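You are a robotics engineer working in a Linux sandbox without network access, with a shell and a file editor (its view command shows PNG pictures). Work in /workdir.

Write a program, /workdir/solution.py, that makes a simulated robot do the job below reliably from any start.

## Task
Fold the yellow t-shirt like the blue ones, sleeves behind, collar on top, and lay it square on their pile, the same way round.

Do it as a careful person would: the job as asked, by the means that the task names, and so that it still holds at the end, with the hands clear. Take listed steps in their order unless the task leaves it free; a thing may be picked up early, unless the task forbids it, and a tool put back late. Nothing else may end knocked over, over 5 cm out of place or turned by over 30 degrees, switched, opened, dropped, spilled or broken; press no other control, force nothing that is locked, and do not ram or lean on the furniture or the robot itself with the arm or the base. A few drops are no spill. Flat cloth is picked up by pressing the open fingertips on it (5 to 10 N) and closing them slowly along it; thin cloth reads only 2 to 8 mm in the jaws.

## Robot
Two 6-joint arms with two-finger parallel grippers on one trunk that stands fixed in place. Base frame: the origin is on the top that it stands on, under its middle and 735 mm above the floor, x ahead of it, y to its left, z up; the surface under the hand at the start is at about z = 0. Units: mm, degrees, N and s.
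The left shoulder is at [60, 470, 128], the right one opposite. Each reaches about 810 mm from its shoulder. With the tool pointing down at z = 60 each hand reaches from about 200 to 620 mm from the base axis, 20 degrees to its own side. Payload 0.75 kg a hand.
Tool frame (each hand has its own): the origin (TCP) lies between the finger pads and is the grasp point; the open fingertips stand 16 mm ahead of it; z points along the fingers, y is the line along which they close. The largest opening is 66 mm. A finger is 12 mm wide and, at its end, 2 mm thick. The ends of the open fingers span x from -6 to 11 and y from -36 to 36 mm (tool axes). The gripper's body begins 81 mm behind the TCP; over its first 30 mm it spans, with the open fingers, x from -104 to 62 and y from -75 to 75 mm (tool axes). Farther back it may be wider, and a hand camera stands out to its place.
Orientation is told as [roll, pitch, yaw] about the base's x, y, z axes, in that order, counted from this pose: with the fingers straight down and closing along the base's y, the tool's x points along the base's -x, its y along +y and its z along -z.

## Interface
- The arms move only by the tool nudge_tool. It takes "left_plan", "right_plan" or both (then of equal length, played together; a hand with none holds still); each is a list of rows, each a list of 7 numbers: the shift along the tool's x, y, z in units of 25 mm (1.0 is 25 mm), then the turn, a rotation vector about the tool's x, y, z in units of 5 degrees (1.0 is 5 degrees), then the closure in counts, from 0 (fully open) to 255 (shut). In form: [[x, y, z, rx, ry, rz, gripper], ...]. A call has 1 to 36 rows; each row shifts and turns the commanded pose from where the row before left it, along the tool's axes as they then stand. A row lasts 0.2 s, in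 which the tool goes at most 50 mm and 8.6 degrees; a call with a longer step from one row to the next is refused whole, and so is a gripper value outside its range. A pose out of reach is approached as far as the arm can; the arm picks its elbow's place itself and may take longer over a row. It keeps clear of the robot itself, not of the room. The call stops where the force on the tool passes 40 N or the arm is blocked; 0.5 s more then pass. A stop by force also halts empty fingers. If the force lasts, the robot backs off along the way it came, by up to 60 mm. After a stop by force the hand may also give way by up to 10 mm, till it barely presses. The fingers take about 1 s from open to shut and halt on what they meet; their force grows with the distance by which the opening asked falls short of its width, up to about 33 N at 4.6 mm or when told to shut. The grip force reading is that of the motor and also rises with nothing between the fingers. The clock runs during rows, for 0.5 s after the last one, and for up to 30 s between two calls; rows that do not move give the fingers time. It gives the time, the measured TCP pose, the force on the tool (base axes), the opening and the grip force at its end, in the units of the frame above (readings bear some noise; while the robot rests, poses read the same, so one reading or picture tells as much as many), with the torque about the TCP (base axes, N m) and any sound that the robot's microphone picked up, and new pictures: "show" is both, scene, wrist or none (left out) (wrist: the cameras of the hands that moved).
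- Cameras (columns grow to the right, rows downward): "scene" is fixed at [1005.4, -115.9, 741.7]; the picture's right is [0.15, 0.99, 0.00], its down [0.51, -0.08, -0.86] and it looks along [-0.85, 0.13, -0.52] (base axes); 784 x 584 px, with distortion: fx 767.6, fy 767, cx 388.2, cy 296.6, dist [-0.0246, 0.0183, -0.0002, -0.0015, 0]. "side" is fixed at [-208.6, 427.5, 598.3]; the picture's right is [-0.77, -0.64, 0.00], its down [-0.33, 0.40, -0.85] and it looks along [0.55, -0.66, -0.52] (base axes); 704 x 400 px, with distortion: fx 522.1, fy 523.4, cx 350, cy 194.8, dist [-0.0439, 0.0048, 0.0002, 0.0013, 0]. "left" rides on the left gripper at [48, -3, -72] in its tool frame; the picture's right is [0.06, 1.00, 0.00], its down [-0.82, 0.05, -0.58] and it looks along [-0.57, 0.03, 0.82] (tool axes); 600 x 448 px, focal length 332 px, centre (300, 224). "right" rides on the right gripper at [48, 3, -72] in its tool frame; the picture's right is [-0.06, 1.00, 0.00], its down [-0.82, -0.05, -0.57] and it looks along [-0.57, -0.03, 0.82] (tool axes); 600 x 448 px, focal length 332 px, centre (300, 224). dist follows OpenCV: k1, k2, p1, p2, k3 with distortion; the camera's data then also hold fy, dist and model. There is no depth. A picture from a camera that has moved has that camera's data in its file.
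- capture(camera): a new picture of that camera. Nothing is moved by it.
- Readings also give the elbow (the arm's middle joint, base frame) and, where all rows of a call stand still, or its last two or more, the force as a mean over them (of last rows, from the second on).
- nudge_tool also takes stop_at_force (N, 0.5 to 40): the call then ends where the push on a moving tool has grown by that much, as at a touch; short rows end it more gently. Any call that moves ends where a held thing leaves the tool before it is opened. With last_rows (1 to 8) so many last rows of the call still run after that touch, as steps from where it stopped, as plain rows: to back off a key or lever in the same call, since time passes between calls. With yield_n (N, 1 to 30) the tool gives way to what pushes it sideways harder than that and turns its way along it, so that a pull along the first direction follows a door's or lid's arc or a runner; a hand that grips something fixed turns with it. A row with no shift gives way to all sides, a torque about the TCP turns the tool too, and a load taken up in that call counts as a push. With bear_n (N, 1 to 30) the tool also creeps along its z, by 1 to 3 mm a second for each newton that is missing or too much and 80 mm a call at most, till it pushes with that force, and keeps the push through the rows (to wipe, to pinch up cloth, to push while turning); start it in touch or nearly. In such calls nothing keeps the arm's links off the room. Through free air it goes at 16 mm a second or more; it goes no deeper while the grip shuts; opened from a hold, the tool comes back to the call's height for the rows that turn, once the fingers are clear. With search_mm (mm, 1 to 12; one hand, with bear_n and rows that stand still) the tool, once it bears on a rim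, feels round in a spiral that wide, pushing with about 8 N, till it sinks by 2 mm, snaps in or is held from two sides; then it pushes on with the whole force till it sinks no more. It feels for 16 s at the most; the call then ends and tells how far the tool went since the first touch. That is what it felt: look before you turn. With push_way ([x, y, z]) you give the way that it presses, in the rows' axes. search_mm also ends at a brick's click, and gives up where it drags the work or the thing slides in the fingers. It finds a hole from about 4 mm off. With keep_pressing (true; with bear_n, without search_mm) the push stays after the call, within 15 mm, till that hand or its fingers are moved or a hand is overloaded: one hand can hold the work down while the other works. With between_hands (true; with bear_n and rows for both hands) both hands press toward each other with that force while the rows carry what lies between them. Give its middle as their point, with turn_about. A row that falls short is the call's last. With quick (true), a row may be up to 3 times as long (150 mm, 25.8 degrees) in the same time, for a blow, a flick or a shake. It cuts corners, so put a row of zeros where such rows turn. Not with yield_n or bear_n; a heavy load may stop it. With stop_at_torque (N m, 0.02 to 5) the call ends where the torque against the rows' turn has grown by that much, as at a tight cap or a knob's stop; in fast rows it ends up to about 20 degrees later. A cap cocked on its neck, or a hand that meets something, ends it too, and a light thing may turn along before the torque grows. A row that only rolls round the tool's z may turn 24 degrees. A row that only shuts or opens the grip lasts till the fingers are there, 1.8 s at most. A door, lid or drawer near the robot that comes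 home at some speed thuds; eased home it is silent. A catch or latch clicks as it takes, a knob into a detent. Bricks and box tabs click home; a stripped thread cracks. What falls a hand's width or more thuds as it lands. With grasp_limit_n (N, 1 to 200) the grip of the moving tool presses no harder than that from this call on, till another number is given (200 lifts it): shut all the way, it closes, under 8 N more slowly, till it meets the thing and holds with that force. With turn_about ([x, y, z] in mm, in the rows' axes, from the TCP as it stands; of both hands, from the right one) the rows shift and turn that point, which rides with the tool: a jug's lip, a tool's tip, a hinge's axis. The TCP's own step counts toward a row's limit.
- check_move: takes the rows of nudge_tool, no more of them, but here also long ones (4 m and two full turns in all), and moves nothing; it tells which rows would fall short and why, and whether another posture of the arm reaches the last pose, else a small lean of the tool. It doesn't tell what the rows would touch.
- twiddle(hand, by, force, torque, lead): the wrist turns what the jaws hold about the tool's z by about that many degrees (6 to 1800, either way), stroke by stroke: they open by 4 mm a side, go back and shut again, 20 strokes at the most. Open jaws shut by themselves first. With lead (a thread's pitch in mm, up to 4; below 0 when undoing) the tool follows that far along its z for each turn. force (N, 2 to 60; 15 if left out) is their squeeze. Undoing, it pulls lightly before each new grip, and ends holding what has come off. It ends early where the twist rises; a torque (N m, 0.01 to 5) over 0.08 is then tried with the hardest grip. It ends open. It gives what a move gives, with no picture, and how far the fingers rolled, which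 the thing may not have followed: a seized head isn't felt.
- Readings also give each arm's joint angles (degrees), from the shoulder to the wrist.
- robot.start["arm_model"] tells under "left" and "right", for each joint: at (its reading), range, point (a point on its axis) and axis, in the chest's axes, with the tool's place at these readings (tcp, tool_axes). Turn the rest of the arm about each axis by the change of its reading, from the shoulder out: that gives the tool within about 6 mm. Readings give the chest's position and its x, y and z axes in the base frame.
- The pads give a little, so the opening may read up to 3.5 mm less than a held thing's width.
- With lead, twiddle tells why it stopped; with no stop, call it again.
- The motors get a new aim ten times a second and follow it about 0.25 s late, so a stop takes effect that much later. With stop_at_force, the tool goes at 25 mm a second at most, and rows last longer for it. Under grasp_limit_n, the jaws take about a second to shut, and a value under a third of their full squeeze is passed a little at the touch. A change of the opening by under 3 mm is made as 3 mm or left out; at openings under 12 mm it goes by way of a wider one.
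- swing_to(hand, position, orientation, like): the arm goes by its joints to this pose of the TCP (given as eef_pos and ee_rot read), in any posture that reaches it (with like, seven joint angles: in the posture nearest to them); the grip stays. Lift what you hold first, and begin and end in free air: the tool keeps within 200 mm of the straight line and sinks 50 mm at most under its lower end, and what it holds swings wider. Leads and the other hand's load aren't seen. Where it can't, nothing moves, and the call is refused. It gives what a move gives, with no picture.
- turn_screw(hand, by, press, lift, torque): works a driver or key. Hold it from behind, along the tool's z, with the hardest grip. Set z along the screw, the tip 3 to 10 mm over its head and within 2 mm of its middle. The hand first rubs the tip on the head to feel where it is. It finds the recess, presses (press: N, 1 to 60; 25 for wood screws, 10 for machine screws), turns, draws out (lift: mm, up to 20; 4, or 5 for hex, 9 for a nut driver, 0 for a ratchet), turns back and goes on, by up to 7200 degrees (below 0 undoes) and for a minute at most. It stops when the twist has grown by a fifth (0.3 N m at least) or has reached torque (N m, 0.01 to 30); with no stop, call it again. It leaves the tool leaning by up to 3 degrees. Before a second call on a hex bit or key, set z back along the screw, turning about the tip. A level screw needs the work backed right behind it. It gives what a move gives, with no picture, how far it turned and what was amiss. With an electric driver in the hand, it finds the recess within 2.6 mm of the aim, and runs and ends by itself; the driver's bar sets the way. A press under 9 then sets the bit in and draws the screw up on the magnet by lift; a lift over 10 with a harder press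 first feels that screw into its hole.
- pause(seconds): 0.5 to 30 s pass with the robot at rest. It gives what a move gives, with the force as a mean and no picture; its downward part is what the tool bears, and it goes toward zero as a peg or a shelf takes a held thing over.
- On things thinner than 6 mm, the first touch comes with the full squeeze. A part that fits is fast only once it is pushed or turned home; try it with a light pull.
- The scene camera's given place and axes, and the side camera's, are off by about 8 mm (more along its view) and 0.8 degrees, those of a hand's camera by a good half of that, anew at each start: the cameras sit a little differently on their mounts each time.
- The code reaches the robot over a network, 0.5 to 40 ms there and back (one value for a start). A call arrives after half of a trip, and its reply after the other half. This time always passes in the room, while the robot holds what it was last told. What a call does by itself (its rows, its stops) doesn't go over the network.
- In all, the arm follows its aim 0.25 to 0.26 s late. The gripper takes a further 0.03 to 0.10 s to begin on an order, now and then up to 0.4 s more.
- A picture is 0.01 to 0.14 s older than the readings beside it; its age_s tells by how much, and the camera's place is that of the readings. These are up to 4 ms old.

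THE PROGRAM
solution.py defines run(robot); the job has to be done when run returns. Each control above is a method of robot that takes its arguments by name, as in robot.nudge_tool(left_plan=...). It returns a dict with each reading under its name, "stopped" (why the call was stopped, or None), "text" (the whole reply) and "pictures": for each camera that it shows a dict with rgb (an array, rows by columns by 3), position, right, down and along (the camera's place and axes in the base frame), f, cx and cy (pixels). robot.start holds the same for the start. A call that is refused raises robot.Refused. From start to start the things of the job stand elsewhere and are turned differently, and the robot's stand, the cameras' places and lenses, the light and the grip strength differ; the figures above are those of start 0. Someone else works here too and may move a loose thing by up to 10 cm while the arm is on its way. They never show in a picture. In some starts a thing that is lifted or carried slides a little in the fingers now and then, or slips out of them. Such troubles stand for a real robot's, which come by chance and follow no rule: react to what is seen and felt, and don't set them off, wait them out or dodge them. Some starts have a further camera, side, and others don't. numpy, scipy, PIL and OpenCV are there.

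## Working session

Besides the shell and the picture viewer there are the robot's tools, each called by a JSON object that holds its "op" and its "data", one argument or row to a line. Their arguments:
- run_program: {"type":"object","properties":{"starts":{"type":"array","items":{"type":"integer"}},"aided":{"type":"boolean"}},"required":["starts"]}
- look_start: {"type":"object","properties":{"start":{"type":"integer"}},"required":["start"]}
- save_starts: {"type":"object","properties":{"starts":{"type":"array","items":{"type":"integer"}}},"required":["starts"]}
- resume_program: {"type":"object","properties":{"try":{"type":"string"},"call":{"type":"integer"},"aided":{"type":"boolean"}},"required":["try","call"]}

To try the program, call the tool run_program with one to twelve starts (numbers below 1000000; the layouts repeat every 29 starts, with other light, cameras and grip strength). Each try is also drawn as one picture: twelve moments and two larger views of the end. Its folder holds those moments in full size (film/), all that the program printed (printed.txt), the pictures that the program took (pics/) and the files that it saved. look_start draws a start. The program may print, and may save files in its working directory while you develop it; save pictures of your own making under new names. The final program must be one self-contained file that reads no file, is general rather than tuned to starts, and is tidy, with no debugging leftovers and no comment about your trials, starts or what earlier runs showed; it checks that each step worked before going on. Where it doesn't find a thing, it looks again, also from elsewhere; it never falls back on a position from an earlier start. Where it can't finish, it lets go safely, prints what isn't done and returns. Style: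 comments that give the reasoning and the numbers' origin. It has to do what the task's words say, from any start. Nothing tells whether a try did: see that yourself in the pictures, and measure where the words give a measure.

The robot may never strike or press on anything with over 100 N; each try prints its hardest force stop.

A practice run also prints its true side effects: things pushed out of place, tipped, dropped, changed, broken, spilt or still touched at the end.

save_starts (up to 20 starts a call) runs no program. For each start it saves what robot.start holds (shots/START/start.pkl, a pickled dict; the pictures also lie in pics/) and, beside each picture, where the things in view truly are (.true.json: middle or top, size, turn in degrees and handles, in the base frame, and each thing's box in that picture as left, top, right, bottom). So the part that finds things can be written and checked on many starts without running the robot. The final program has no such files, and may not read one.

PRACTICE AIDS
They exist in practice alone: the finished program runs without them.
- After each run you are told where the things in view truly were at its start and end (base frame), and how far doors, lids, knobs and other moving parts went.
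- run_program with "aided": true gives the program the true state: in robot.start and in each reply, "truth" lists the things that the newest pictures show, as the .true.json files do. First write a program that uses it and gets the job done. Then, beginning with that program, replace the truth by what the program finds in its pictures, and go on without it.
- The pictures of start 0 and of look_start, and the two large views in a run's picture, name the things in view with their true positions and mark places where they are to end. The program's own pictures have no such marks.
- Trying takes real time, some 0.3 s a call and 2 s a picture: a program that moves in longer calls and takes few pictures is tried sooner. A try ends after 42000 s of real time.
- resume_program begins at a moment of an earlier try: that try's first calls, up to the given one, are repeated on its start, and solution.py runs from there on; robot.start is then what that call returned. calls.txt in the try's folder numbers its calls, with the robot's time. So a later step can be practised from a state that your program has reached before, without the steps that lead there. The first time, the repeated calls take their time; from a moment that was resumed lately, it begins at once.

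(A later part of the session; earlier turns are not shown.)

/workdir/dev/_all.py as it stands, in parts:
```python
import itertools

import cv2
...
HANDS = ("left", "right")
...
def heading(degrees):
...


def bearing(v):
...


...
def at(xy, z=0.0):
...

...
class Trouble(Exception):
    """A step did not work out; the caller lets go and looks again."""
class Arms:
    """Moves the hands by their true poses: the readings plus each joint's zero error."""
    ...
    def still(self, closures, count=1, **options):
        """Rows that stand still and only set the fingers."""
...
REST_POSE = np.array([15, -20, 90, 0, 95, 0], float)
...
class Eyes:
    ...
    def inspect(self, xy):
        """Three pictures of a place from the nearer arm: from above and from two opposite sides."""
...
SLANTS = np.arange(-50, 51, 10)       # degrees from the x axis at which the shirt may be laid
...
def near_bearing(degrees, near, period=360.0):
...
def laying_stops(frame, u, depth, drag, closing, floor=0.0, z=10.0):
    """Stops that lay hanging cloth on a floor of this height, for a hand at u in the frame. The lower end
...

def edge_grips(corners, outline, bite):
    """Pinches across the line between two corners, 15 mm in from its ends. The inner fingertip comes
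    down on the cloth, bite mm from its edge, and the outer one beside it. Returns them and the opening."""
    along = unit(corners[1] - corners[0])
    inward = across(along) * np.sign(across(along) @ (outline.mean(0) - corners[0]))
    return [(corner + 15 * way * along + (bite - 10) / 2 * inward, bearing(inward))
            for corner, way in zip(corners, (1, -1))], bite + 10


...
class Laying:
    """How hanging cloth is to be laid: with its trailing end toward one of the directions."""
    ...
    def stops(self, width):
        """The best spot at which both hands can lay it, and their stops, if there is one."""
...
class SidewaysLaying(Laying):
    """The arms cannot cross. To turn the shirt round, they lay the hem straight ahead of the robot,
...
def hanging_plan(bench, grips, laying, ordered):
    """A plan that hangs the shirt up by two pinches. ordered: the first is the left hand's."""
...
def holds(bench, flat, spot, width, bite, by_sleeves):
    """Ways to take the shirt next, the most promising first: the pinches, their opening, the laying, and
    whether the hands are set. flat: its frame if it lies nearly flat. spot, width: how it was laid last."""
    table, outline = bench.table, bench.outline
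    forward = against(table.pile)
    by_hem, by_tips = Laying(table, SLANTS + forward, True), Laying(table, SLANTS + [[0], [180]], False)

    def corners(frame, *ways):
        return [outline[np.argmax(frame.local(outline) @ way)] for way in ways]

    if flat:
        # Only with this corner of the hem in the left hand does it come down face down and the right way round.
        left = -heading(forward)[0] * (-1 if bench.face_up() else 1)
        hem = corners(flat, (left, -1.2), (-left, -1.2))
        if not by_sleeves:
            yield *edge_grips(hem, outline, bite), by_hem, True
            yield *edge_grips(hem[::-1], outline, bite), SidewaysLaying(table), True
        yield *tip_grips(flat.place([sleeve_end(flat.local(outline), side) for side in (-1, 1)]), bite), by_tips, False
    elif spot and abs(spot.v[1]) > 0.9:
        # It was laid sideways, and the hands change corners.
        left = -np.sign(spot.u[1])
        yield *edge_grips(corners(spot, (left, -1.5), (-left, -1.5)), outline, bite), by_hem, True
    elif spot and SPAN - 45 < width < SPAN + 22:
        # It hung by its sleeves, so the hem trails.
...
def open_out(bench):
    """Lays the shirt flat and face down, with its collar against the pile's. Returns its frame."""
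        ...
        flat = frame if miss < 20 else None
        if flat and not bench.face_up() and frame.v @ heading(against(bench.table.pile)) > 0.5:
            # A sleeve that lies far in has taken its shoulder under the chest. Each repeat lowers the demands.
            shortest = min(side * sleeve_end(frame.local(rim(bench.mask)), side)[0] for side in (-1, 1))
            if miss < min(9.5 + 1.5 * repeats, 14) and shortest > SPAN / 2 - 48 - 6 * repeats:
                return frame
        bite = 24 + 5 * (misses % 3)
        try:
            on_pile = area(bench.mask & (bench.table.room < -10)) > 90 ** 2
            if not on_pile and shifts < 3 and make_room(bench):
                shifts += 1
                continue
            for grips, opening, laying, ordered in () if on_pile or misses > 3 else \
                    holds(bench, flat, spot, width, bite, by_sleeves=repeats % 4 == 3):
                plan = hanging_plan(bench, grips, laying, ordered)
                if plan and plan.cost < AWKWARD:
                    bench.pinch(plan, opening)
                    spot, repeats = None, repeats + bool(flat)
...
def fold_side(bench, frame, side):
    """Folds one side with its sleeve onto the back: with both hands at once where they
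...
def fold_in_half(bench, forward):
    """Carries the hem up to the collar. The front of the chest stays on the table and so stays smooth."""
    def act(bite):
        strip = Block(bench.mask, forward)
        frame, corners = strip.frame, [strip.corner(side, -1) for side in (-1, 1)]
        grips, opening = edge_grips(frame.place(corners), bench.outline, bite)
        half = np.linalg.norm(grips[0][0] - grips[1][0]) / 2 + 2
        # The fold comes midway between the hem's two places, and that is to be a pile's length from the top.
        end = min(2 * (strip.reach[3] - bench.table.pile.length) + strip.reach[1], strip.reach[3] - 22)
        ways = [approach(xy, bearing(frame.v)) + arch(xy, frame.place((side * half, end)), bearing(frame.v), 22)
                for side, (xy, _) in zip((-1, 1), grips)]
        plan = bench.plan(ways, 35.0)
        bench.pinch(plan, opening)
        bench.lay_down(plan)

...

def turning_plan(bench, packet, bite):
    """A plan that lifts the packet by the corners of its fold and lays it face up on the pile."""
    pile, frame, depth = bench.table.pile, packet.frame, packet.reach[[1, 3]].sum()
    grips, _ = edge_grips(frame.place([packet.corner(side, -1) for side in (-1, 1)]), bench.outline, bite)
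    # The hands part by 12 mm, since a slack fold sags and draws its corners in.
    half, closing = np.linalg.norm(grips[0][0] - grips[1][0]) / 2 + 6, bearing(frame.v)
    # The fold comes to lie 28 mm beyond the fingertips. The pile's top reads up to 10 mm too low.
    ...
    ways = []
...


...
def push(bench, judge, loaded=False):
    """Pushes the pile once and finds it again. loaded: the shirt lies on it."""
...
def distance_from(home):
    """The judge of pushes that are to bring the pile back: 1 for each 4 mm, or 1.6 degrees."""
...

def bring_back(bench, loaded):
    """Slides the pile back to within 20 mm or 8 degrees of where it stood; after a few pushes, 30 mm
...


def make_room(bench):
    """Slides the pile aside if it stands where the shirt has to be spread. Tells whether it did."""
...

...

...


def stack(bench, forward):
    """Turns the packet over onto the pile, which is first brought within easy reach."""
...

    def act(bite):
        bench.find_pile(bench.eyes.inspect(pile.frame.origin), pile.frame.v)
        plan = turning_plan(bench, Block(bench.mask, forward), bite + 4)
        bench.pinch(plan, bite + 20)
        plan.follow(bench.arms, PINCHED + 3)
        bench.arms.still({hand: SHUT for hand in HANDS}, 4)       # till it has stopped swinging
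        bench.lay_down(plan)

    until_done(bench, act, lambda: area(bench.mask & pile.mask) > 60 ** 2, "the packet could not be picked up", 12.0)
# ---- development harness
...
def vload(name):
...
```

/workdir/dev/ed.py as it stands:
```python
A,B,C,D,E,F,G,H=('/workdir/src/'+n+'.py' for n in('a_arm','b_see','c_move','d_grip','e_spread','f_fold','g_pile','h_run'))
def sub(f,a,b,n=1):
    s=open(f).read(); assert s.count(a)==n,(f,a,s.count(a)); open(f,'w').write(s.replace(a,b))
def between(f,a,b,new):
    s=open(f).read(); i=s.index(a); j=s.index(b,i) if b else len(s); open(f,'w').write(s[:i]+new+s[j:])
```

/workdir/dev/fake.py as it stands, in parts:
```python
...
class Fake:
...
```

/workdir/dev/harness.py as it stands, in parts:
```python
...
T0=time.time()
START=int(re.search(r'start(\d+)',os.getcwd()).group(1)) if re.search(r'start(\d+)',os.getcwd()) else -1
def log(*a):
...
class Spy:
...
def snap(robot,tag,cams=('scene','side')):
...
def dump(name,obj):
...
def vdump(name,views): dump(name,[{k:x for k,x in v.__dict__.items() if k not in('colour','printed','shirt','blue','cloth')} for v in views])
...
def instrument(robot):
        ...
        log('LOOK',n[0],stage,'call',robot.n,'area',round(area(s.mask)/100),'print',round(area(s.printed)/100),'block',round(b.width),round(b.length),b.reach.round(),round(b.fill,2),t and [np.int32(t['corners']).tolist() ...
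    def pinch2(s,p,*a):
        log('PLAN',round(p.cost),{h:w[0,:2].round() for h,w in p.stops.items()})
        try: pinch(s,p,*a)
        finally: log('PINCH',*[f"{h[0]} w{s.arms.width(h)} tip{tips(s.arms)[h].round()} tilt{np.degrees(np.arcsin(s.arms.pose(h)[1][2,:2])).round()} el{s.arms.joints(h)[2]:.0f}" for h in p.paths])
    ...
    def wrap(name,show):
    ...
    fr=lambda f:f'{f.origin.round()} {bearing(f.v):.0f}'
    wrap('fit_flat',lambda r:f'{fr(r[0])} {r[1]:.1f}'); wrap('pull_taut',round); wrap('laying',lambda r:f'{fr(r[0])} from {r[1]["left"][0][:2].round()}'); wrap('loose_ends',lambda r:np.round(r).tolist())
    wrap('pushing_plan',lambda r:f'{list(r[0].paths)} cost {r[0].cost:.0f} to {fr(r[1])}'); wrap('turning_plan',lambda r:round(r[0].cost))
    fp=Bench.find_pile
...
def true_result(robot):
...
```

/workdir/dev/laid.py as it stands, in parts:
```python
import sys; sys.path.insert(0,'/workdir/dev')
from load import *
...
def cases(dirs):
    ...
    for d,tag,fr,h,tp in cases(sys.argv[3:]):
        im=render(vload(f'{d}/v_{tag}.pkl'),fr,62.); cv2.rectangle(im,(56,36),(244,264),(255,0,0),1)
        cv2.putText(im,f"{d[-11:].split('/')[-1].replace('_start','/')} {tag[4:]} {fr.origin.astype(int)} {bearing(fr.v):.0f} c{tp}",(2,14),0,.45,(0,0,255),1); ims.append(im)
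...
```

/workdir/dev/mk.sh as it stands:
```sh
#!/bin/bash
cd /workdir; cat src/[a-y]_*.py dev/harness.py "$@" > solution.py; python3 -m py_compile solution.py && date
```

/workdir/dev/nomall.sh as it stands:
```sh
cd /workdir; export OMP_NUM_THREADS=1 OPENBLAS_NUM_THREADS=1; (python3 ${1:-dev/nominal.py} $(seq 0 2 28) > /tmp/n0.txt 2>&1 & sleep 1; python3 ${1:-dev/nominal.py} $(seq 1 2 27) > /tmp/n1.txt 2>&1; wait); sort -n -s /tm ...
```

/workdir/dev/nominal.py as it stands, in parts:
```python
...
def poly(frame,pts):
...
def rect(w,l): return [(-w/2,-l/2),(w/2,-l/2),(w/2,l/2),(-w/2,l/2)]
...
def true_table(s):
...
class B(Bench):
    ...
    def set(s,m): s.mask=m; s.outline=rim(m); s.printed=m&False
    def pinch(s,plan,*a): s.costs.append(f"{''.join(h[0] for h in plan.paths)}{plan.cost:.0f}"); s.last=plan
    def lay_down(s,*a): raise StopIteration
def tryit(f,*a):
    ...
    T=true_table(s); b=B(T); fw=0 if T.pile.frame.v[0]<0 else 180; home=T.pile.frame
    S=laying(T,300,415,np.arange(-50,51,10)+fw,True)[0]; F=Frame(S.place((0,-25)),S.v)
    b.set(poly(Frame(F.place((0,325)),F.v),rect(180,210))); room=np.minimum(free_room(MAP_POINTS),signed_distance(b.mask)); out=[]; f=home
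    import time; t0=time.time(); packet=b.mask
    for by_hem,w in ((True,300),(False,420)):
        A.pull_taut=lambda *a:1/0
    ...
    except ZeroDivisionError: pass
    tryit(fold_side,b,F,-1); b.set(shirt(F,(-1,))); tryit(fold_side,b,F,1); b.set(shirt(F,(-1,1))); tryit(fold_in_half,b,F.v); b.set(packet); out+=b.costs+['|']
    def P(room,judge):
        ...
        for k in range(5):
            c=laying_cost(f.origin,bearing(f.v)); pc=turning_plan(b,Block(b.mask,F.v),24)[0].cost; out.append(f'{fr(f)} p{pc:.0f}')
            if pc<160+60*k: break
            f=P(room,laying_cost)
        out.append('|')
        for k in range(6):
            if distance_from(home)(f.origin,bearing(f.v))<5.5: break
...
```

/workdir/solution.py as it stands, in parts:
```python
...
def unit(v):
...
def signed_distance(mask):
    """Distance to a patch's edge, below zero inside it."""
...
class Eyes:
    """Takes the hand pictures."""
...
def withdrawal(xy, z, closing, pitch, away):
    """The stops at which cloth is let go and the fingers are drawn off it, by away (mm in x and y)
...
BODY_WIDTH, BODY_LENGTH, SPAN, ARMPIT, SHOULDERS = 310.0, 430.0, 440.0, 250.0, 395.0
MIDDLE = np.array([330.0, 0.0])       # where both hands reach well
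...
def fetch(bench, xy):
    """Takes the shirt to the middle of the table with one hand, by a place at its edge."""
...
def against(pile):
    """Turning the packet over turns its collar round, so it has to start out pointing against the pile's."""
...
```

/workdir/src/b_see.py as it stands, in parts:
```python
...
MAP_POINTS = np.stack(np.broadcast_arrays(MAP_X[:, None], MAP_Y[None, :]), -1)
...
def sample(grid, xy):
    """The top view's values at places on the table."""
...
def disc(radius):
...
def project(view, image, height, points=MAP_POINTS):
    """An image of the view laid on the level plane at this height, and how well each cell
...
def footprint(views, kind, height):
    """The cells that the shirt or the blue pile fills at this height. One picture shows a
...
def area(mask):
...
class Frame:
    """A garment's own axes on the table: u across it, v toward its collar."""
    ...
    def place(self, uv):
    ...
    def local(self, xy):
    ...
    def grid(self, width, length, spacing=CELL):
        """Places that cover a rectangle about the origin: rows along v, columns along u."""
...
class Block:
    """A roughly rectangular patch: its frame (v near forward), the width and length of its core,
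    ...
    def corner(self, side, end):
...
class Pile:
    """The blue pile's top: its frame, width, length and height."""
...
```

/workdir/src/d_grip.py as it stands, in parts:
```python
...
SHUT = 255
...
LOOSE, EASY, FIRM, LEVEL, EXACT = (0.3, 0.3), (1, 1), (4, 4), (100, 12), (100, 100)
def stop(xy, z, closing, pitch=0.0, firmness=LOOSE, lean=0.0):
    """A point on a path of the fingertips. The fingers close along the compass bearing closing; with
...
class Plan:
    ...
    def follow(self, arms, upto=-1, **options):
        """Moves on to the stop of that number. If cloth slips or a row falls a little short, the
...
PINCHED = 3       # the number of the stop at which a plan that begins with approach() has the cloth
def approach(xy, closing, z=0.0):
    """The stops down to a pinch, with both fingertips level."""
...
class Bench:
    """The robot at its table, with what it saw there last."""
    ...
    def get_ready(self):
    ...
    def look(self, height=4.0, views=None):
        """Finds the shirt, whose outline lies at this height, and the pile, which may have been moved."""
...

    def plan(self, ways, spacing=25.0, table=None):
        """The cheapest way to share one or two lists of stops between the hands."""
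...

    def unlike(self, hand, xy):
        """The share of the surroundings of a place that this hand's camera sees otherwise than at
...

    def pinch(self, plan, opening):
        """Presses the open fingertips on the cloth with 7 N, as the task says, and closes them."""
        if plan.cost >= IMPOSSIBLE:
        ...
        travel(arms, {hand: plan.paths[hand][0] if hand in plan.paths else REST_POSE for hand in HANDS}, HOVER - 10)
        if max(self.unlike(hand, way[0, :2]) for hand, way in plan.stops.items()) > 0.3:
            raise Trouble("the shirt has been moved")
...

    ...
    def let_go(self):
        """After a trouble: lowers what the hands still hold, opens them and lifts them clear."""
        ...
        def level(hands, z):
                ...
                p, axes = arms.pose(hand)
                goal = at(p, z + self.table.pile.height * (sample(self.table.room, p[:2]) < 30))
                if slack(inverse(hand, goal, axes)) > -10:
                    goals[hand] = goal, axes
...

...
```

View /workdir/view/a.jpg

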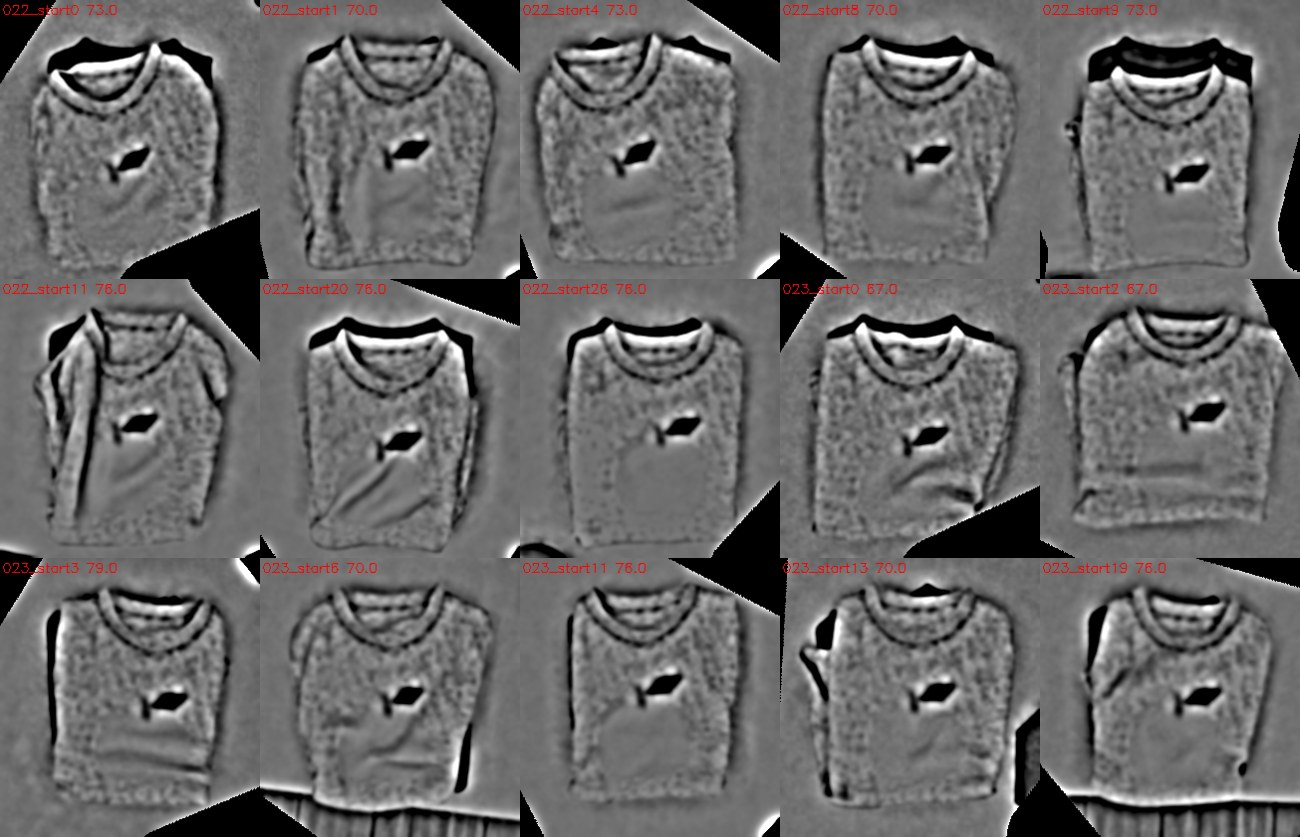

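```bash
cd /workdir && cat > src/h_run.py <<'EOF'


# -------------------------------------------------------------- inspection

COLLAR_SEAM, COLLAR_EDGE = 56.0, 42.0       # radii of the two half circles that border the collar's rib


def seams_and_creases(views, frame, height):
    """A top view of the packet, 1 mm a cell, in which seams and creases are dark lines, and which of its
    cells show plain cloth. It is made of the red light alone, in which the print looks like the cloth."""
    points = frame.grid(280, 300, 1.0)
    laid, quality = zip(*(project(view, np.dstack([view.colour[..., :2], view.shirt]), height, points) for view in views))
    best = np.argmax([np.mean(seen[40:-40, 40:-40] > 0) + 0.02 * seen.mean() for seen in quality])
    red, green, shirt = np.moveaxis(laid[best], -1, 0)
    plain = (shirt > 0.5) & (quality[best] > 0) & (red > green)
    around = cv2.GaussianBlur(red * plain, (0, 0), 7.0) / (cv2.GaussianBlur(np.float32(plain), (0, 0), 7.0) + 1e-3)
    return np.where(plain, red / (around + 0.02) - 1, 0).clip(-0.25, 0.25), plain, frame.local(points)


def find_collar(lines, uv):
    """The middle of the collar's half circles, and how dark they are."""
    du, dv = np.meshgrid(np.arange(-70, 71.0), np.arange(-70, 71.0))
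    radius, lower = np.hypot(du, dv), dv < -15

    def ring(r):
        weights = np.exp(-((radius - r) / 2.5) ** 2) * lower
        return weights / weights.sum()

    pattern = ring((COLLAR_SEAM + COLLAR_EDGE) / 2) - (ring(COLLAR_SEAM) + ring(COLLAR_EDGE)) / 2
    match = cv2.filter2D(lines, -1, pattern, borderType=cv2.BORDER_CONSTANT)
    best = np.unravel_index(match.argmax(), match.shape)
    return uv[best], match[best]


def deepest_crease(lines, where):
    """How dark the darkest straight line of 40 mm is."""
    du, dv = np.meshgrid(np.arange(-20, 21.0), np.arange(-20, 21.0))
    darkest = 0.0
    for c, s in heading(np.arange(0, 180, 15)).T:
        stroke = np.exp(-((du * s - dv * c) / 2.0) ** 2) * (np.hypot(du, dv) <= 20)
        darkest = max(darkest, -cv2.filter2D(lines * where, -1, stroke / stroke.sum()).min())
    return darkest


def faults(bench, views):
    """Measures the packet on the pile. Each figure is a share of what may be allowed."""
    pile = bench.table.pile
    # A packet is some 40 mm thick, and widest a little above half of that.
    packet = Block(footprint(views, "shirt", pile.height + 26), pile.frame.v)
    core, size = np.array([packet.width, packet.length]), np.array([pile.width, pile.length])
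    outline = pile.frame.local(packet.frame.place(packet.outline))
    lines, plain, uv = seams_and_creases(views, packet.frame, pile.height + 34)
    collar, darkness = find_collar(lines, uv)
    chest = (cv2.erode(np.uint8(plain), disc(12)) > 0) & (np.linalg.norm(uv - collar, axis=2) > COLLAR_SEAM + 10)
    print(core.round(), packet.reach.round(), outline.min(0).round(), outline.max(0).round(), collar.round(), round(darkness, 3),
          round(deepest_crease(lines, chest), 3), round(packet.fill, 2), round(near_bearing(bearing(packet.frame.v) - bearing(pile.frame.v), 0)), size)
EOF
cat > /tmp/v2.py <<'E'
import sys; sys.path.insert(0,'/workdir/dev')
from laid import *
import types
for d,tag,fr,h,tp in cases(sys.argv[1:]):
    p=Pile(vload(d+'/v_pile.pkl')); p.frame=fr
    print(d[5:].replace('_start','/'),tag[4:],end=' '); r=faults(types.SimpleNamespace(table=types.SimpleNamespace(pile=p)),vload(f'{d}/v_{tag}.pkl'))
    if r: print({k[:12]:round(float(v),2) for k,v in r.items()})
E
python3 /tmp/v2.py 'runs/022_*' 'runs/023_*' | sed 's/ \+/ /g; s/\. / /g; s/\.\]/]/g'
```

```text
022/0 [181 206] [ 94 110 96 116] [-102 -133] [90 93] [-17 112] 0.154 0.049 0.87 4 [187.2 224.3]
022/1 [187 214] [ 99 123 102 118] [ -96 -134] [108 101] [ -3 112] 0.052 0.11 0.84 -5 [188.5 224.6]
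022/4 [191 217] [ 97 111 99 122] [-106 -132] [ 90 100] [-38 112] 0.073 0.052 0.91 1 [189.4 227.2]
022/8 [179 210] [ 94 107 106 114] [ -89 -128] [111 95] [ 2 114] 0.104 0.055 0.88 -3 [188.6 225 ]
022/9 [173 185] [ 98 100 91 101] [-107 -137] [82 70] [ 8 108] 0.076 0.056 0.86 2 [185.7 222.4]
022/11 [170 232] [105 119 95 121] [-100 -133] [101 107] [-12 114] 0.059 0.178 0.82 -2 [187.6 221.7]
022/20 [160 211] [ 91 111 89 114] [ -92 -138] [88 87] [ 0 111] 0.078 0.085 0.85 -2 [188.3 220.7]
022/26 [176 210] [ 98 113 92 114] [ -95 -133] [97 92] [ 4 116] 0.04 0.046 0.88 -1 [188.3 221.8]
023/0 [191 199] [101 107 103 108] [ -97 -121] [109 91] [ -2 121] 0.052 0.133 0.87 -4 [187.6 224.5]
023/2 [203 200] [117 108 112 111] [-112 -111] [116 107] [ 10 117] 0.125 0.101 0.83 0 [190.1 224.4]
023/3 [168 207] [ 89 105 90 113] [ -80 -113] [100 108] [ 17 115] 0.063 0.092 0.9 -3 [187.2 220.4]
023/6 [175 213] [ 98 111 106 114] [ -99 -116] [104 110] [ 1 113] 0.059 0.066 0.82 0 [189.1 224.9]
023/11 [167 209] [ 86 110 89 114] [ -82 -110] [ 92 113] [-14 115] 0.079 0.054 0.9 0 [187.8 222.1]
023/13 [190 204] [103 109 100 110] [ -99 -112] [106 108] [ -6 130] 0.049 0.114 0.87 -2 [187.3 220.1]
023/19 [165 207] [ 95 111 89 112] [ -84 -115] [106 108] [ -4 115] 0.076 0.112 0.86 -7 [188.5 225.1]
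```

```bash
cd /workdir && cat > /tmp/ed3.py <<'EOF'
import sys; sys.path.insert(0,'/workdir/dev')
from ed import *
sub(H,'''    plain = (shirt > 0.5) & (quality[best] > 0) & (red > green)
''','''    plain = cv2.erode(np.uint8((shirt > 0.5) & (quality[best] > 0) & (red > green)), disc(2)) > 0
''')
sub(H,'''    """The middle of the collar's half circles, and how dark they are."""''','''    """The middle of the collar's half circles."""''')
sub(H,'''    best = np.unravel_index(match.argmax(), match.shape)
    return uv[best], match[best]
''','''    return uv[np.unravel_index(match.argmax(), match.shape)]
''')
between(H,'def faults(',None,'''def examine(bench, views):
    """Measures the packet on the pile. Returns it, the faults that only a new folding mends, and those
    that laying it again may mend, each as a share of what is allowed: 25 mm for the size and the edges
    and 15 mm for what sticks out are the task's figures."""
    pile = bench.table.pile
    # A packet is some 40 mm thick, and widest a little above half of that.
    mask = footprint(views, "shirt", pile.height + 26)
    if area(mask & pile.mask) < 0.5 * pile.area or area(footprint(views, "printed", pile.height + 34)) < 35 ** 2:
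        raise Trouble("the shirt does not lie face up on the pile")
    packet = Block(mask, pile.frame.v)
    core, size = np.array([packet.width, packet.length]), np.array([pile.width, pile.length + 5])
    outline = pile.frame.local(packet.frame.place(packet.outline))
    lines, plain, uv = seams_and_creases(views, packet.frame, pile.height + 34)
    collar = find_collar(lines, uv)
    chest = (cv2.erode(np.uint8(plain), disc(10)) > 0) & (np.linalg.norm(uv - collar, axis=2) > COLLAR_SEAM + 10)
    blue = pile.frame.local(MAP_POINTS[footprint(views, "blue", pile.height)])
    folding = {"the collar is not in the middle": max(abs(collar[0]) / 22, abs(collar[1] - packet.reach[3]) / 35),
               "the pile has moved under the shirt": np.max(np.abs(blue) - size / 2, initial=0) / 20}
    laying = {"the shirt is not of the pile's size": np.abs([core - size, np.ptp(outline, axis=0) - size]).max() / 25,
              "the shirt's edges are off the pile's": np.abs([outline.max(0) - size / 2, outline.min(0) + size / 2]).max() / 25,
              "something sticks out": (packet.reach[:3] - core[[0, 1, 0]] / 2).max() / 15,
              # The blue shirts, with their sloping shoulders, fill 0.9 of their rectangle.
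              "the shirt is not square": max((0.9 - packet.fill) / 0.08, abs(pile.frame.u @ packet.frame.v) / 0.15),
              # The weave alone gives 0.05, a pleat 0.15 and more.
              "the shirt is not smooth": deepest_crease(lines, chest) / 0.15}
    return packet, folding, laying


def worst(faults):
    return max(faults, key=faults.get)


def lay_square(bench, allowed):
    """Looks at the packet on the pile, and lays it again if that may help: hanging, it straightens itself."""
    pile = bench.table.pile
    for again in (2, 1, 0):
        packet, folding, laying = examine(bench, bench.eyes.inspect(pile.frame.origin))
        faults = folding | laying
        if max(faults.values()) <= allowed:
            return
        if not again or max(folding.values()) > allowed + 0.2:
            raise Trouble(worst(faults))
        try:
            lay_on_pile(bench, packet, 24 + 4 * again, pile.height + 8)
        except Trouble:
            bench.let_go()


# ----------------------------------------------------------------- the job

# The share of each limit that the attempts may use up. The first ones leave room for the
# cameras' error of some 4 mm; later, a result at the limit is better than yet another folding.
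ALLOWANCES = (0.85, 0.9, 1.0, 1.1, 1.25, 1.5)
LAST_START = 7 * 3600       # seconds; an attempt that began later might not end in the time given


def fold_and_stack(bench, allowed):
    if not bench.table:
        bench.get_ready()
    frame = open_out(bench)
    for side in (-1, 1):
        frame = fold_side(bench, frame, side)
    fold_in_half(bench, frame.v)
    stack(bench, frame.v)
    lay_square(bench, allowed)
    if not pile_is_home(bench):
        bring_back(bench)
        _, folding, laying = examine(bench, bench.eyes.inspect(bench.table.pile.frame.origin))
        if max((folding | laying).values()) > allowed + 0.4:
            raise Trouble(worst(folding | laying))


def run(robot):
    bench, began, undone = Bench(robot), time.monotonic(), []

    def succeeds(step, *arguments):
        """Runs a step. After a trouble, notes what is not done and lets go."""
        try:
            step(*arguments)
            return True
        except (Trouble, robot.Refused) as trouble:
            undone.append(str(trouble))
            with contextlib.suppress(robot.Refused):
                bench.let_go()
            return False

    for allowed in ALLOWANCES:
        undone.clear()
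        if succeeds(fold_and_stack, bench, allowed) or time.monotonic() - began > LAST_START:
            break
    if undone and not pile_is_home(bench):
        succeeds(bring_back, bench)
    succeeds(travel, bench.arms, {hand: REST_POSE for hand in HANDS})
    print("Not done: " + "; ".join(undone) if undone else "The shirt is folded and lies on the pile.")
''')
sub(A,'import itertools\n','import contextlib\nimport itertools\nimport time\n')
between(F,'def turning_plan(',None,'''def turning_plan(bench, packet, bite, floor=0.0):
    """A plan that lifts the packet, which lies at this height, by the corners of its fold and lays it
    face up on the pile."""
    pile, frame, depth = bench.table.pile, packet.frame, packet.reach[[1, 3]].sum()
    grips, _ = edge_grips(frame.place([packet.corner(side, -1) for side in (-1, 1)]), frame.origin, bite)
    # The hands part by 12 mm, since a slack fold sags and draws its corners in.
    half, closing = np.linalg.norm(grips[0][0] - grips[1][0]) / 2 + 6, bearing(frame.v)
    # The fold comes to lie 28 mm beyond the fingertips. The pile's top reads up to 10 mm too low.
    spot, top = Frame(pile.frame.place((0, 28 - (pile.length + depth) / 4)), pile.frame.v), pile.height + 10
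    # The sleeves may slip out below. If they brushed the pile on the way, the two halves would splay.
    high, ways = top + depth + 65, []
    for side, (xy, _) in zip((-1, 1), grips):
        lay = laying_stops(spot, side * np.sign(frame.v @ spot.v) * half, depth, 10, closing, top, 20)
        ways.append(approach(xy, closing, floor + 2) + [stop(xy + 45 * frame.v, floor + 100, closing, 0, EASY),
                                                        stop(xy + 0.7 * depth * frame.v, high, closing),
                                                        stop(lay[0], high, lay[0][3])] + lay)
    return bench.plan(ways, 30.0)


def lay_on_pile(bench, packet, bite, floor=0.0):
    plan = turning_plan(bench, packet, bite, floor)
    bench.pinch(plan, bite + 16, look=not floor)
    plan.follow(bench.arms, PINCHED + 3)
    bench.arms.still({hand: SHUT for hand in HANDS}, 4)       # till it has stopped swinging
    bench.lay_down(plan)
''')
sub(G,'''        plan = turning_plan(bench, Block(bench.mask, forward), bite + 4)
        bench.pinch(plan, bite + 20)
        plan.follow(bench.arms, PINCHED + 3)
        bench.arms.still({hand: SHUT for hand in HANDS}, 4)       # till it has stopped swinging
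        bench.lay_down(plan)
''','''        lay_on_pile(bench, Block(bench.mask, forward), bite + 4)
''')
sub(D,'''    def pinch(self, plan, opening):
        """Presses the open fingertips on the cloth with 7 N, as the task says, and closes them."""''','''    def pinch(self, plan, opening, look=True):
        """Presses the open fingertips on the cloth with 7 N, as the task says, and closes them.
        look: first makes sure that the shirt still lies as it did at the last look."""''')
sub(D,'        if max(self.unlike(','        if look and max(self.unlike(')
sub(E,'def edge_grips(corners, outline, bite):','def edge_grips(corners, middle, bite):')
sub(E,'(outline.mean(0) - corners[0])','(middle - corners[0])')
sub(E,', outline, bite), ',', middle, bite), ',4)
sub(E,'table, outline = bench.table, bench.outline\n','table, outline, middle = bench.table, bench.outline, bench.outline.mean(0)\n')
sub(F,'edge_grips(frame.place(corners), bench.outline, bite)','edge_grips(frame.place(corners), frame.origin, bite)')
sub(F,'''        # The fold comes midway between the hem's two places, and that is to be a pile's length from the top.
        end = min(2 * (strip.reach[3] - bench.table.pile.length) + strip.reach[1], strip.reach[3] - 22)
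''','''        # The fold comes midway between the hem's two places, and that is to be a pile's length
        # from the top, plus the 10 mm that its rounding takes.
        end = min(2 * (strip.reach[3] - bench.table.pile.length - 10) + strip.reach[1], strip.reach[3] - 22)
''')
between(G,'def bring_back(','def make_room(','''def pile_is_home(bench, near=5.0):
    frame = bench.home and bench.table.pile.frame
    return not frame or distance_from(bench.home)(frame.origin, bearing(frame.v)) < near


def bring_back(bench):
    """Slides the pile back to within 20 mm or 8 degrees of where it stood; after a few pushes, 30 mm
    or 12 degrees will do."""
    bench.look(bench.table.pile.height)
    loaded = shirt_on_pile(bench)
    for near in (5, 5, 6, 7.5, 7.5, 7.5, 7.5):
        push(bench, distance_from(bench.home), loaded)
        if pile_is_home(bench, near):
            return
    raise Trouble("the pile is not back in its place")


''')
sub(E,'''            on_pile = area(bench.mask & (bench.table.room < -10)) > 90 ** 2
''','''            on_pile = bench.on_pile()
''')
sub(G,'shirt_on_pile(bench)','bench.on_pile()')
sub(G,'lambda: area(bench.mask & pile.mask) > 60 ** 2,','bench.on_pile,')
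sub(D,'''    def plan(self, ways''','''    def on_pile(self):
        return area(self.mask & self.table.pile.mask) > 90 ** 2

    def plan(self, ways''')
sub(D,'''            goal = at(p, z + self.table.pile.height * (sample(self.table.room, p[:2]) < 30))
''','''            goal = at(p, z + (self.table.pile.height if self.table and sample(self.table.room, p[:2]) < 30 else 0))
''')
sub('dev/harness.py',"def pinch2(s,p,*a):","def pinch2(s,p,*a,**k):"); sub('dev/harness.py',"try: pinch(s,p,*a)","try: pinch(s,p,*a,**k)")
sub('dev/harness.py',""" wrap('laying',lambda r:f'{fr(r[0])} from {r[1]["left"][0][:2].round()}');""",""" wrap('hang_and_lay',lambda r:fr(r[0])); wrap('fetch',str);""")
sub('dev/harness.py',"lambda r:round(r[0].cost))","lambda r:round(r.cost))")
EOF
python3 /tmp/ed3.py
cat > dev/e15.py <<'EOF'
real_run=run
def run(robot):
    robot=Spy(robot); instrument(robot); G=globals(); n=[0]
    ready,ex,hp,lop=Bench.get_ready,examine,hanging_plan,Arms.still
    def ready2(b):
        ready(b); p=b.table.pile; log('PILE',p.frame.origin.round(),round(bearing(p.frame.v)),p.width,p.length,p.height,b.table.limits.tolist()); log('TRUE',blue(robot))
        os.makedirs('/workdir/cal',exist_ok=True); pickle.dump((b.arms.zero_error,b.arms.mount_error,b.eyes.fingers),open(f'/workdir/cal/{START}.pkl','wb'))
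    def ex2(b,views):
        n[0]+=1; vdump(f'v_laid{n[0]}',views); dump(f'pile{n[0]}',{**b.table.pile.__dict__,'frame':(b.table.pile.frame.origin,b.table.pile.frame.v)}); log(f'MEASURE laid{n[0]} call',robot.n,sys._getframe(1).f_code.co_name)
        r=ex(b,views); log('FAULTS',round(r[0].width),round(r[0].length),' '.join(f"{k}{v:.2f}" for k,v in zip('col pile size edge out sq smooth'.split(),(r[1]|r[2]).values()))); true_result(robot); return r
    def hp2(b,grips,laying,ordered):
        r=hp(b,grips,laying,ordered); log('HOLD',('side' if isinstance(laying,SidewaysLaying) else 'hem' if laying.by_hem else 'tips'),r and round(r.cost)); return r
    def still2(s,*a,**k):
        r=lop(s,*a,**k)
        if SNAP and sys._getframe(1).f_code.co_name=='lay_on_pile': snap(robot,'hang',('scene',))
        return r
    Bench.get_ready=ready2; G['examine']=ex2; G['hanging_plan']=hp2; Arms.still=still2
    try: real_run(robot)
    except Exception: log(traceback.format_exc()); raise
    log('END call',robot.n,'min',round((time.time()-T0)/60),blue(robot))
SNAP=True
EOF
python3 - <<'E'
import sys; sys.path.insert(0,'/workdir/dev')
from ed import *
f='dev/nominal.py'
between(f,"    S=laying(","    b.set(poly(Frame(F","    S=Laying(T,SLANTS+fw,True).stops(300)[0]; F=Frame(S.place((0,-25)),S.v)\n")
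between(f,"    for by_hem,w in","    tryit(fold_side,b,F,-1)","""    for up in (False,True):
        b.set(shirt(F,())); b.printed=b.mask&up
        out.append(' '.join(str((lambda p:p and round(p.cost))(hanging_plan(b,g,l,o))) for g,_,l,o in list(holds(b,F,None,0,24,False))[:3])+';')
    W=SidewaysLaying(T).stops(300)[0]
    if W:
        b.set(poly(Frame(W.place((0,110)),W.v),rect(310,270))); g,_,l,o=next(holds(b,None,W,300,24,False)); p=hanging_plan(b,g,l,o); out.append(f'swap {p and round(p.cost)}')
    b.set(poly(home,rect(189,229))); tryit(fetch,b,24)
    b.set(shirt(F,()))
""")
sub(f,"def pinch(s,plan,*a)","def pinch(s,plan,*a,**k)")
sub(f,"24)[0].cost; out.append(f'{fr(f)} p{pc:.0f}')","28).cost; out.append(f'{fr(f)} c{c:.0f} p{pc:.0f}')")
sub(f,"if pc<160+60*k: break","if pc<300 and c<16+4*k: break")
sub(f,"        out.append('|')\n","        b.set(poly(f,rect(189,229))); out.append(f're{turning_plan(b,Block(b.mask,f.v),28,44).cost:.0f}'); tryit(fetch,b,24); out+=[b.costs[-1],'|']\n")
E
dev/mk.sh dev/e15.py && time bash dev/nomall.sh
```

```text
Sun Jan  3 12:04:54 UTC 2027
 0 lay (510,15,170) 67 None 40; None 113 40; swap 99 r1119 lr78 l5 rl91 | (271,-322,35) c52 p1208 >r1> (321,-408,25) c101 p25550 >r3> (241,-162,11) c3 p71 re75 l37 | >r4> >r1>
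 1 lay (110,0,0) 65 None 38; None 108 38; swap 79 l58 rl109 lr109 lr101 | (315,444,172) c119 p31694 >l2> (303,215,-178) c15 p81 re96 r58 | >l2>
 2 lay (170,-225,30) 169 None 66; None 183 66; swap 1155 r23 lr83 r32 lr127 | (175,125,180) c14 p3130 >l1> (225,122,174) c1 p72 re45 r26 | >l1>
 3 lay (500,90,180) 67 None 70; None 116 70; swap 99 l58 rl107 l4 rl94 | (167,-238,20) c20 p1142 >r2> (245,-220,6) c8 p81 re94 l61 | >r1>
 4 lay (110,0,0) 65 None 38; None 108 38; swap 79 l52 rl109 lr109 lr125 | (321,482,145) c147 p52855 >l242> (341,468,145) c141 p47083 >l1> (307,396,164) c92 p25396 >l5> (285,198,-177) c8 p77 re79 r44 | >l2> >l2> >l26>
 5 lay (110,-15,0) 66 None 39; None 109 39; swap 79 l1074 rl96 lr116 lr132 | (310,334,148) c64 p7652 >l1> (337,393,162) c95 p25820 >l2> (299,197,176) c6 p74 re73 r47 | >l2> >l34>
 6 lay (120,-30,0) 69 None 39; None 109 39; swap 82 l75 rl83 lr130 lr94 | (416,303,-177) c72 p9165 >l1> (423,178,-177) c29 p109 >l166> (223,162,-174) c3 p65 re57 r30 | >l1> >l44>
 7 lay (530,75,170) 95 None 67; None 136 67; swap 128 l43 lr96 l3 rl93 | (162,-197,21) c15 p113 re303 l43 |
 8 lay (130,-90,10) 138 None 34; None 138 34; swap 121 r106 rl60 lr200 lr136 | (254,247,146) c24 p110 >l1> (200,163,149) c10 p80 re57 r56 | >l36>
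 9 lay (540,30,160) 125 None 40; None 155 40; swap 130 l45 lr72 l3 lr113 | (161,-188,-22) c8 p84 re119 l45 |
10 lay (520,30,170) 69 None 42; None 118 42; swap 99 l96 lr110 l4 rl86 | (249,-233,-12) c25 p89 >r2> (252,-153,7) c3 p70 re65 l36 | >r12>
11 lay (110,0,0) 65 None 38; None 108 38; swap 79 l66 rl109 lr109 lr125 | (286,370,-157) c90 p14508 >l2> (327,201,-176) c16 p86 re105 r52 | >l5> >l1>
12 lay (110,0,0) 65 None 39; None 108 39; swap 79 l58 rl109 lr109 lr126 | (295,347,159) c65 p5456 >l1> (218,190,149) c10 p83 re56 r64 | >l1>
13 lay (530,45,170) 75 None 41; None 120 41; swap 103 l51 lr87 l4 rl87 | (152,-234,24) c22 p1160 >r15> (247,-205,10) c7 p81 re86 l52 | >r2> >r1> >r1>
14 lay (540,60,170) 111 None 37; None 146 37; swap 117 l40 lr88 l3 rl107 | (123,-192,-19) c17 p1130 >r61> (221,-213,-5) c8 p82 re97 l57 | >r1>
15 lay (110,0,0) 65 None 38; None 108 38; swap 79 l66 rl109 lr109 lr101 | (394,415,-151) c135 p42633 >l10> (254,275,-119) c73 p11944 >l5> (181,28,-94) c5 p145 re202 r14 | >r56> >l17>
16 lay (530,75,170) 95 None 65; None 133 65; swap 120 l44 lr86 l3 rl93 | (169,-194,-13) c6 p87 re133 l44 |
17 lay (520,30,170) 74 None 34; None 120 34; swap 100 l60 lr79 l4 rl86 | (93,-240,-10) c29 p1155 >r110> (290,-275,-10) c45 p3269 >r1> (291,-125,9) c2 p72 re54 l31 | >r19> >l36>
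18 lay (120,-60,0) 80 None 43; None 112 43; swap 91 r51 rl60 lr188 lr130 | (202,221,171) c12 p78 re71 r51 |
19 lay (110,0,0) 65 None 38; None 108 38; swap 79 l58 rl109 lr109 lr125 | (380,393,-179) c106 p25485 >l1> (383,218,-179) c31 p116 >l187> (210,194,-165) c6 p78 re78 r36 | >l2> >l7>
20 lay (110,0,0) 65 None 35; None 108 35; swap 79 l1155 rl111 lr109 lr127 | (303,320,-158) c69 p9410 >l2> (330,199,-177) c15 p86 re103 r51 | >l15>
21 lay (510,15,170) 67 None 34; None 113 34; swap 99 l188 lr78 l5 rl91 | (271,-274,11) c24 p108 >r2> (241,-153,17) c3 p78 re85 l33 | >r3>
22 lay (110,-90,0) 106 None 46; None 128 46; swap 101 r47 rl67 lr217 lr153 | (253,188,154) c7 p75 re54 r47 |
23 lay (110,0,0) 65 None 38; None 108 38; swap 79 l62 rl109 lr109 lr126 | (321,367,-148) c100 p18245 >l2> (369,201,-180) c21 p101 >l145> (195,180,-166) c5 p76 re72 r31 | >l2> >l24> >l3>
24 lay (530,45,170) 81 None 37; None 122 37; swap 105 l57 lr80 l4 rl88 | (140,-228,-4) c16 p110 re253 l57 |
25 lay (110,-15,0) 66 None 33; None 109 33; swap 79 l69 rl98 lr116 lr132 | (278,303,176) c42 p127 >l2> (268,203,173) c7 p73 re68 r47 | >l1>
26 lay (530,45,150) 165 None 80; None 191 80; swap 1163 l24 lr75 l3 rl119 | (179,-118,1) c8 p1131 >r3> (214,-116,7) c1 p104 re144 l25 | >r1>
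27 lay (120,-60,0) 79 None 34; None 111 34; swap 90 r114 rl58 lr188 lr127 | (291,242,144) c24 p106 >l2> (227,135,154) c4 p77 re46 r32 | >l15>
28 lay (530,60,170) 94 None 34; None 129 34; swap 110 l76 lr71 l3 rl90 | (85,-229,17) c32 p1204 >r127> (255,-187,11) c5 p78 re72 l43 | >r2>
real	5m43.765s
user	11m6.683s
sys	0m1.153s
```

```bash
cd /workdir && cat > /tmp/ed4.py <<'EOF'
import sys; sys.path.insert(0,'/workdir/dev')
from ed import *
between(E,'def fetch(','def against(','''def fetch(bench, bite):
    """Takes the shirt to the middle of the table with one hand. Lifted high, it falls open."""
    pile, centre = bench.table.pile, MAP_POINTS[bench.mask].mean(0)
    if bench.on_pile():
        # Pinched just below its collar, a packet comes undone.
        covered = MAP_POINTS[signed_distance(bench.mask & pile.mask) < -25]
        xy = min(covered, key=lambda xy: np.linalg.norm(xy - pile.frame.place((0, pile.length / 2 - 70))), default=centre)
        pinches = [(xy, closing, pile.height + 24) for closing in (0, 45, 90, 135)]
    else:
        edges = sorted(bench.outline[::20], key=lambda xy: np.linalg.norm(xy - MIDDLE))[:4]
        pinches = [(xy + (bite - 10) * unit(centre - xy), bearing(centre - xy), 0.0) for xy in edges]
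    # It is laid across the table, toward the pile, and ends far enough from that for a hand to get between.
    side = np.sign(pile.frame.origin[1])
    end = np.array([MIDDLE[0] - 30, side * min(np.min(side * MAP_POINTS[pile.mask][:, 1]) - 130, 110)])
    start, high = end - [0, side * 220], BODY_LENGTH + 40
    plans = [bench.plan([approach(xy, closing, z) + [stop(xy, z + 130, closing), stop((xy + 2 * start) / 3, high, closing),
                                                     stop(start, high, closing), stop(start, 300, closing)]
                         + withdrawal(end, 30, closing, 0, 0)], 40.0) for xy, closing, z in pinches]
    plan = min(plans, key=lambda plan: plan.cost)
    bench.pinch(plan, bite + 20, look=not bench.on_pile())
    bench.lay_down(plan, 40.0)


''')
EOF
python3 /tmp/ed4.py && cat > dev/nom2.py <<'E'
from nominal import *
for s in map(int,sys.argv[1:]):
    T=true_table(s); b=B(T); b.set(poly(T.pile.frame,rect(189,229))); tryit(fetch,b,24)
    for c in ((250,0),(450,-np.sign(T.pile.frame.origin[1])*350),(120,-np.sign(T.pile.frame.origin[1])*150)): b.set(poly(Frame(c,(1,0)),rect(150,180))); tryit(fetch,b,24)
    print(s,*b.costs,end=' | \n')
E
bash dev/nomall.sh dev/nom2.py | tr -d '\n'; echo; dev/mk.sh dev/e15.py; cat > /tmp/t.py <<'E'
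import sys; sys.path.insert(0,'/workdir/dev')
from fake import *
import types,glob
for a in sys.argv[1:]:
    R,S=a.split('/'); S=int(S)
    d=f'/tmp/000_start{S}'; os.makedirs(d,exist_ok=True); os.chdir(d); open('log.txt','w')
    M=types.ModuleType('M'); exec(open('/workdir/solution.py').read().replace("/workdir/cal","/tmp/cal"),M.__dict__)
    r=f'/workdir/runs/{R}_start{S}/'
    seq=sorted(glob.glob(r+'v_[0-9]*.pkl')); laid=glob.glob(r+'v_laid*.pkl')[0]
    it=iter(seq[:1]+seq+[laid]*99); state=[r+'v_pile.pkl']
    def survey(s):
        f=next(it); state[0]=laid if f==laid else state[0]; return M.vload(f)
    M.Eyes.survey=survey; M.Eyes.calibrate=lambda s:[]; M.Eyes.inspect=lambda s,xy:M.vload(state[0]); M.vdump=lambda *a:0; M.Bench.unlike=lambda *a:0; M.ALLOWANCES=(.85,)
    M.run(Fake(S)); os.system('grep -v "^  c" log.txt | cut -c1-120 | tail -62')
E
python3 /tmp/t.py 022/26
```

```text
0 r51 l13 l11 l10 | 1 l38 r20 r18 r15 | 2 r18 r11 r8 r8 | 3 l49 l10 l8 l7 | 4 l40 r20 r18 r15 | 5 l47 r15 r14 r11 | 6 l44 r16 r14 r11 | 7 l34 l10 l8 l7 | 8 r88 r12 r8 r8 | 9 l38 l9 l8 l7 | 10 l71 l10 l8 l7 | 11 l36 r20 r18 r15 | 12 l40 r19 r16 r14 | 13 l41 l10 l8 l7 | 14 l37 l10 l8 l7 | 15 l38 r20 r18 r15 | 16 l38 l10 l8 l7 | 17 l56 l11 l9 l8 | 18 r46 r12 r8 r8 | 19 l38 r20 r18 r15 | 20 l48 r15 r13 r11 | 21 l122 l11 l10 l9 | 22 r39 r11 r8 r8 | 23 l37 r20 r18 r15 | 24 l49 l11 l8 l8 | 25 l43 r16 r14 r11 | 26 l20 l10 l8 l8 | 27 r98 r12 r8 r7 | 28 l40 l10 l8 l7 | 
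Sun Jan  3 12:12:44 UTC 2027
LOOK 2 open_out call 12 area 893 print 29 block 259 314 [152. 176. 134. 251.] 0.73 None
FIT_FLAT [239.  25.] 80 35.3 (0.1s)
HOLD tips 95
PLAN 95 {'left': array([443., 230.]), 'right': array([98., 87.])}
UNLIKE 0
UNLIKE 0
PINCH l w3.0 tip[443. 230.   3.] tilt[0. 0.] el92 r w3.0 tip[98. 87.  3.] tilt[ 7. -0.] el46
PULL_TAUT 374 (0.0s)
HANG_AND_LAY [210. 255.] -30 (1.9s)
LOOK 3 open_out call 24 area 1349 print 0 block 313 412 [192. 223. 202. 207.] 0.8 None
FIT_FLAT [552.  33.] 151 2.8 (0.1s)
LOOSE_ENDS [[[-193.0, 311.0], [-199.0, 311.0]], [[-149.0, 28.0], [-149.0, 28.0]]] (0.0s)
PLAN 74 {'left': array([187.,  14.]), 'right': array([455., -84.])}
UNLIKE 0
UNLIKE 0
PINCH l w3.0 tip[187.  14.   3.] tilt[-0. -0.] el86 r w3.0 tip[455. -84.   3.] tilt[-7. -0.] el60
LOOK 4 fold_side call 33 area 994 print 0 block 226 421 [159. 225. 115. 213.] 0.83 None
FIT_FLAT [562.  37.] 153 2.3 (0.0s)
LOOSE_ENDS [] (0.0s)
LOOSE_ENDS [[[180.0, 324.0], [199.0, 318.0]], [[152.0, 24.0], [152.0, 24.0]]] (0.0s)
PLAN 3 {'left': array([357., 346.])}
UNLIKE 0
PINCH l w3.0 tip[357. 346.   3.] tilt[-0.  0.] el124
LOOK 5 fold_side call 42 area 733 print 0 block 166 414 [140. 218.  84. 211.] 0.76 None
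FIT_FLAT [564.  37.] 154 2.9 (0.0s)
LOOSE_ENDS [[[149.0, 58.0], [149.0, 58.0]]] (0.0s)
PLAN 9 {'left': array([577., 197.])}
UNLIKE 0
PINCH l w3.0 tip[577. 197.   3.] tilt[-15.   0.] el67
LOOK 6 fold_side call 51 area 643 print 0 block 156 417 [ 84. 216.  84. 212.] 0.89 None
FIT_FLAT [563.  33.] 154 2.6 (0.1s)
LOOSE_ENDS [] (0.0s)
PLAN 118 {'right': array([535.,  -3.]), 'left': array([567.,  72.])}
UNLIKE 0
UNLIKE 0
PINCH l w3.0 tip[567.  72.   3.] tilt[-45.   0.] el50 r w3.0 tip[535.  -3.   3.] tilt[-34.   0.] el58
LOOK 7 fold_in_half call 60 area 347 print 0 block 167 204 [ 85. 112.  86. 104.] 0.94 None
TURNING_PLAN 141 (3.4s)
FOUND [ 177. -115.] 2 TRUE []
TURNING_PLAN 140 (3.6s)
PLAN 140 {'right': array([319.,  88.]), 'left': array([378., 197.])}
UNLIKE 0
UNLIKE 0
PINCH r w3.0 tip[319.  88.   5.] tilt[-24.   0.] el68 l w3.0 tip[378. 197.   5.] tilt[-34.   0.] el104
hang call 70 
LOOK 8 stack call 73 area 424 print 136 block 188 219 [103. 113.  99. 128.] 0.87 None
MEASURE laid1 call 73 lay_square
FAULTS 176 210 col0.18 pile0.00 size0.67 edge0.93 out0.68 sq0.44 smooth0.30
TURNING_PLAN 2220 (3.0s)
PLAN 2220 {'left': array([ 94., -68.]), 'right': array([ 113., -193.])}
PINCH r w22.0 tip[  83. -186.  164.] tilt[-22. -35.] el134 l w22.0 tip[ 92. -50. 164.] tilt[ -7. -24.] el55
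TROUBLE Trouble('the shirt is out of reach') ['lay_square', 'lay_on_pile', 'pinch2', 'pinch']
MEASURE laid2 call 73 lay_square
FAULTS 176 210 col0.18 pile0.00 size0.67 edge0.93 out0.68 sq0.44 smooth0.30
TURNING_PLAN 2223 (2.9s)
PLAN 2223 {'left': array([ 93., -69.]), 'right': array([ 111., -194.])}
PINCH r w22.0 tip[  83. -186.  164.] tilt[-22. -35.] el134 l w22.0 tip[ 92. -50. 164.] tilt[ -7. -24.] el55
TROUBLE Trouble('the shirt is out of reach') ['lay_square', 'lay_on_pile', 'pinch2', 'pinch']
MEASURE laid3 call 73 lay_square
FAULTS 176 210 col0.18 pile0.00 size0.67 edge0.93 out0.68 sq0.44 smooth0.30
TROUBLE Trouble("the shirt's edges are off the pile's") ['succeeds', 'fold_and_stack', 'lay_square']
END call 74 min 0 []
Not done: the shirt's edges are off the pile's
```

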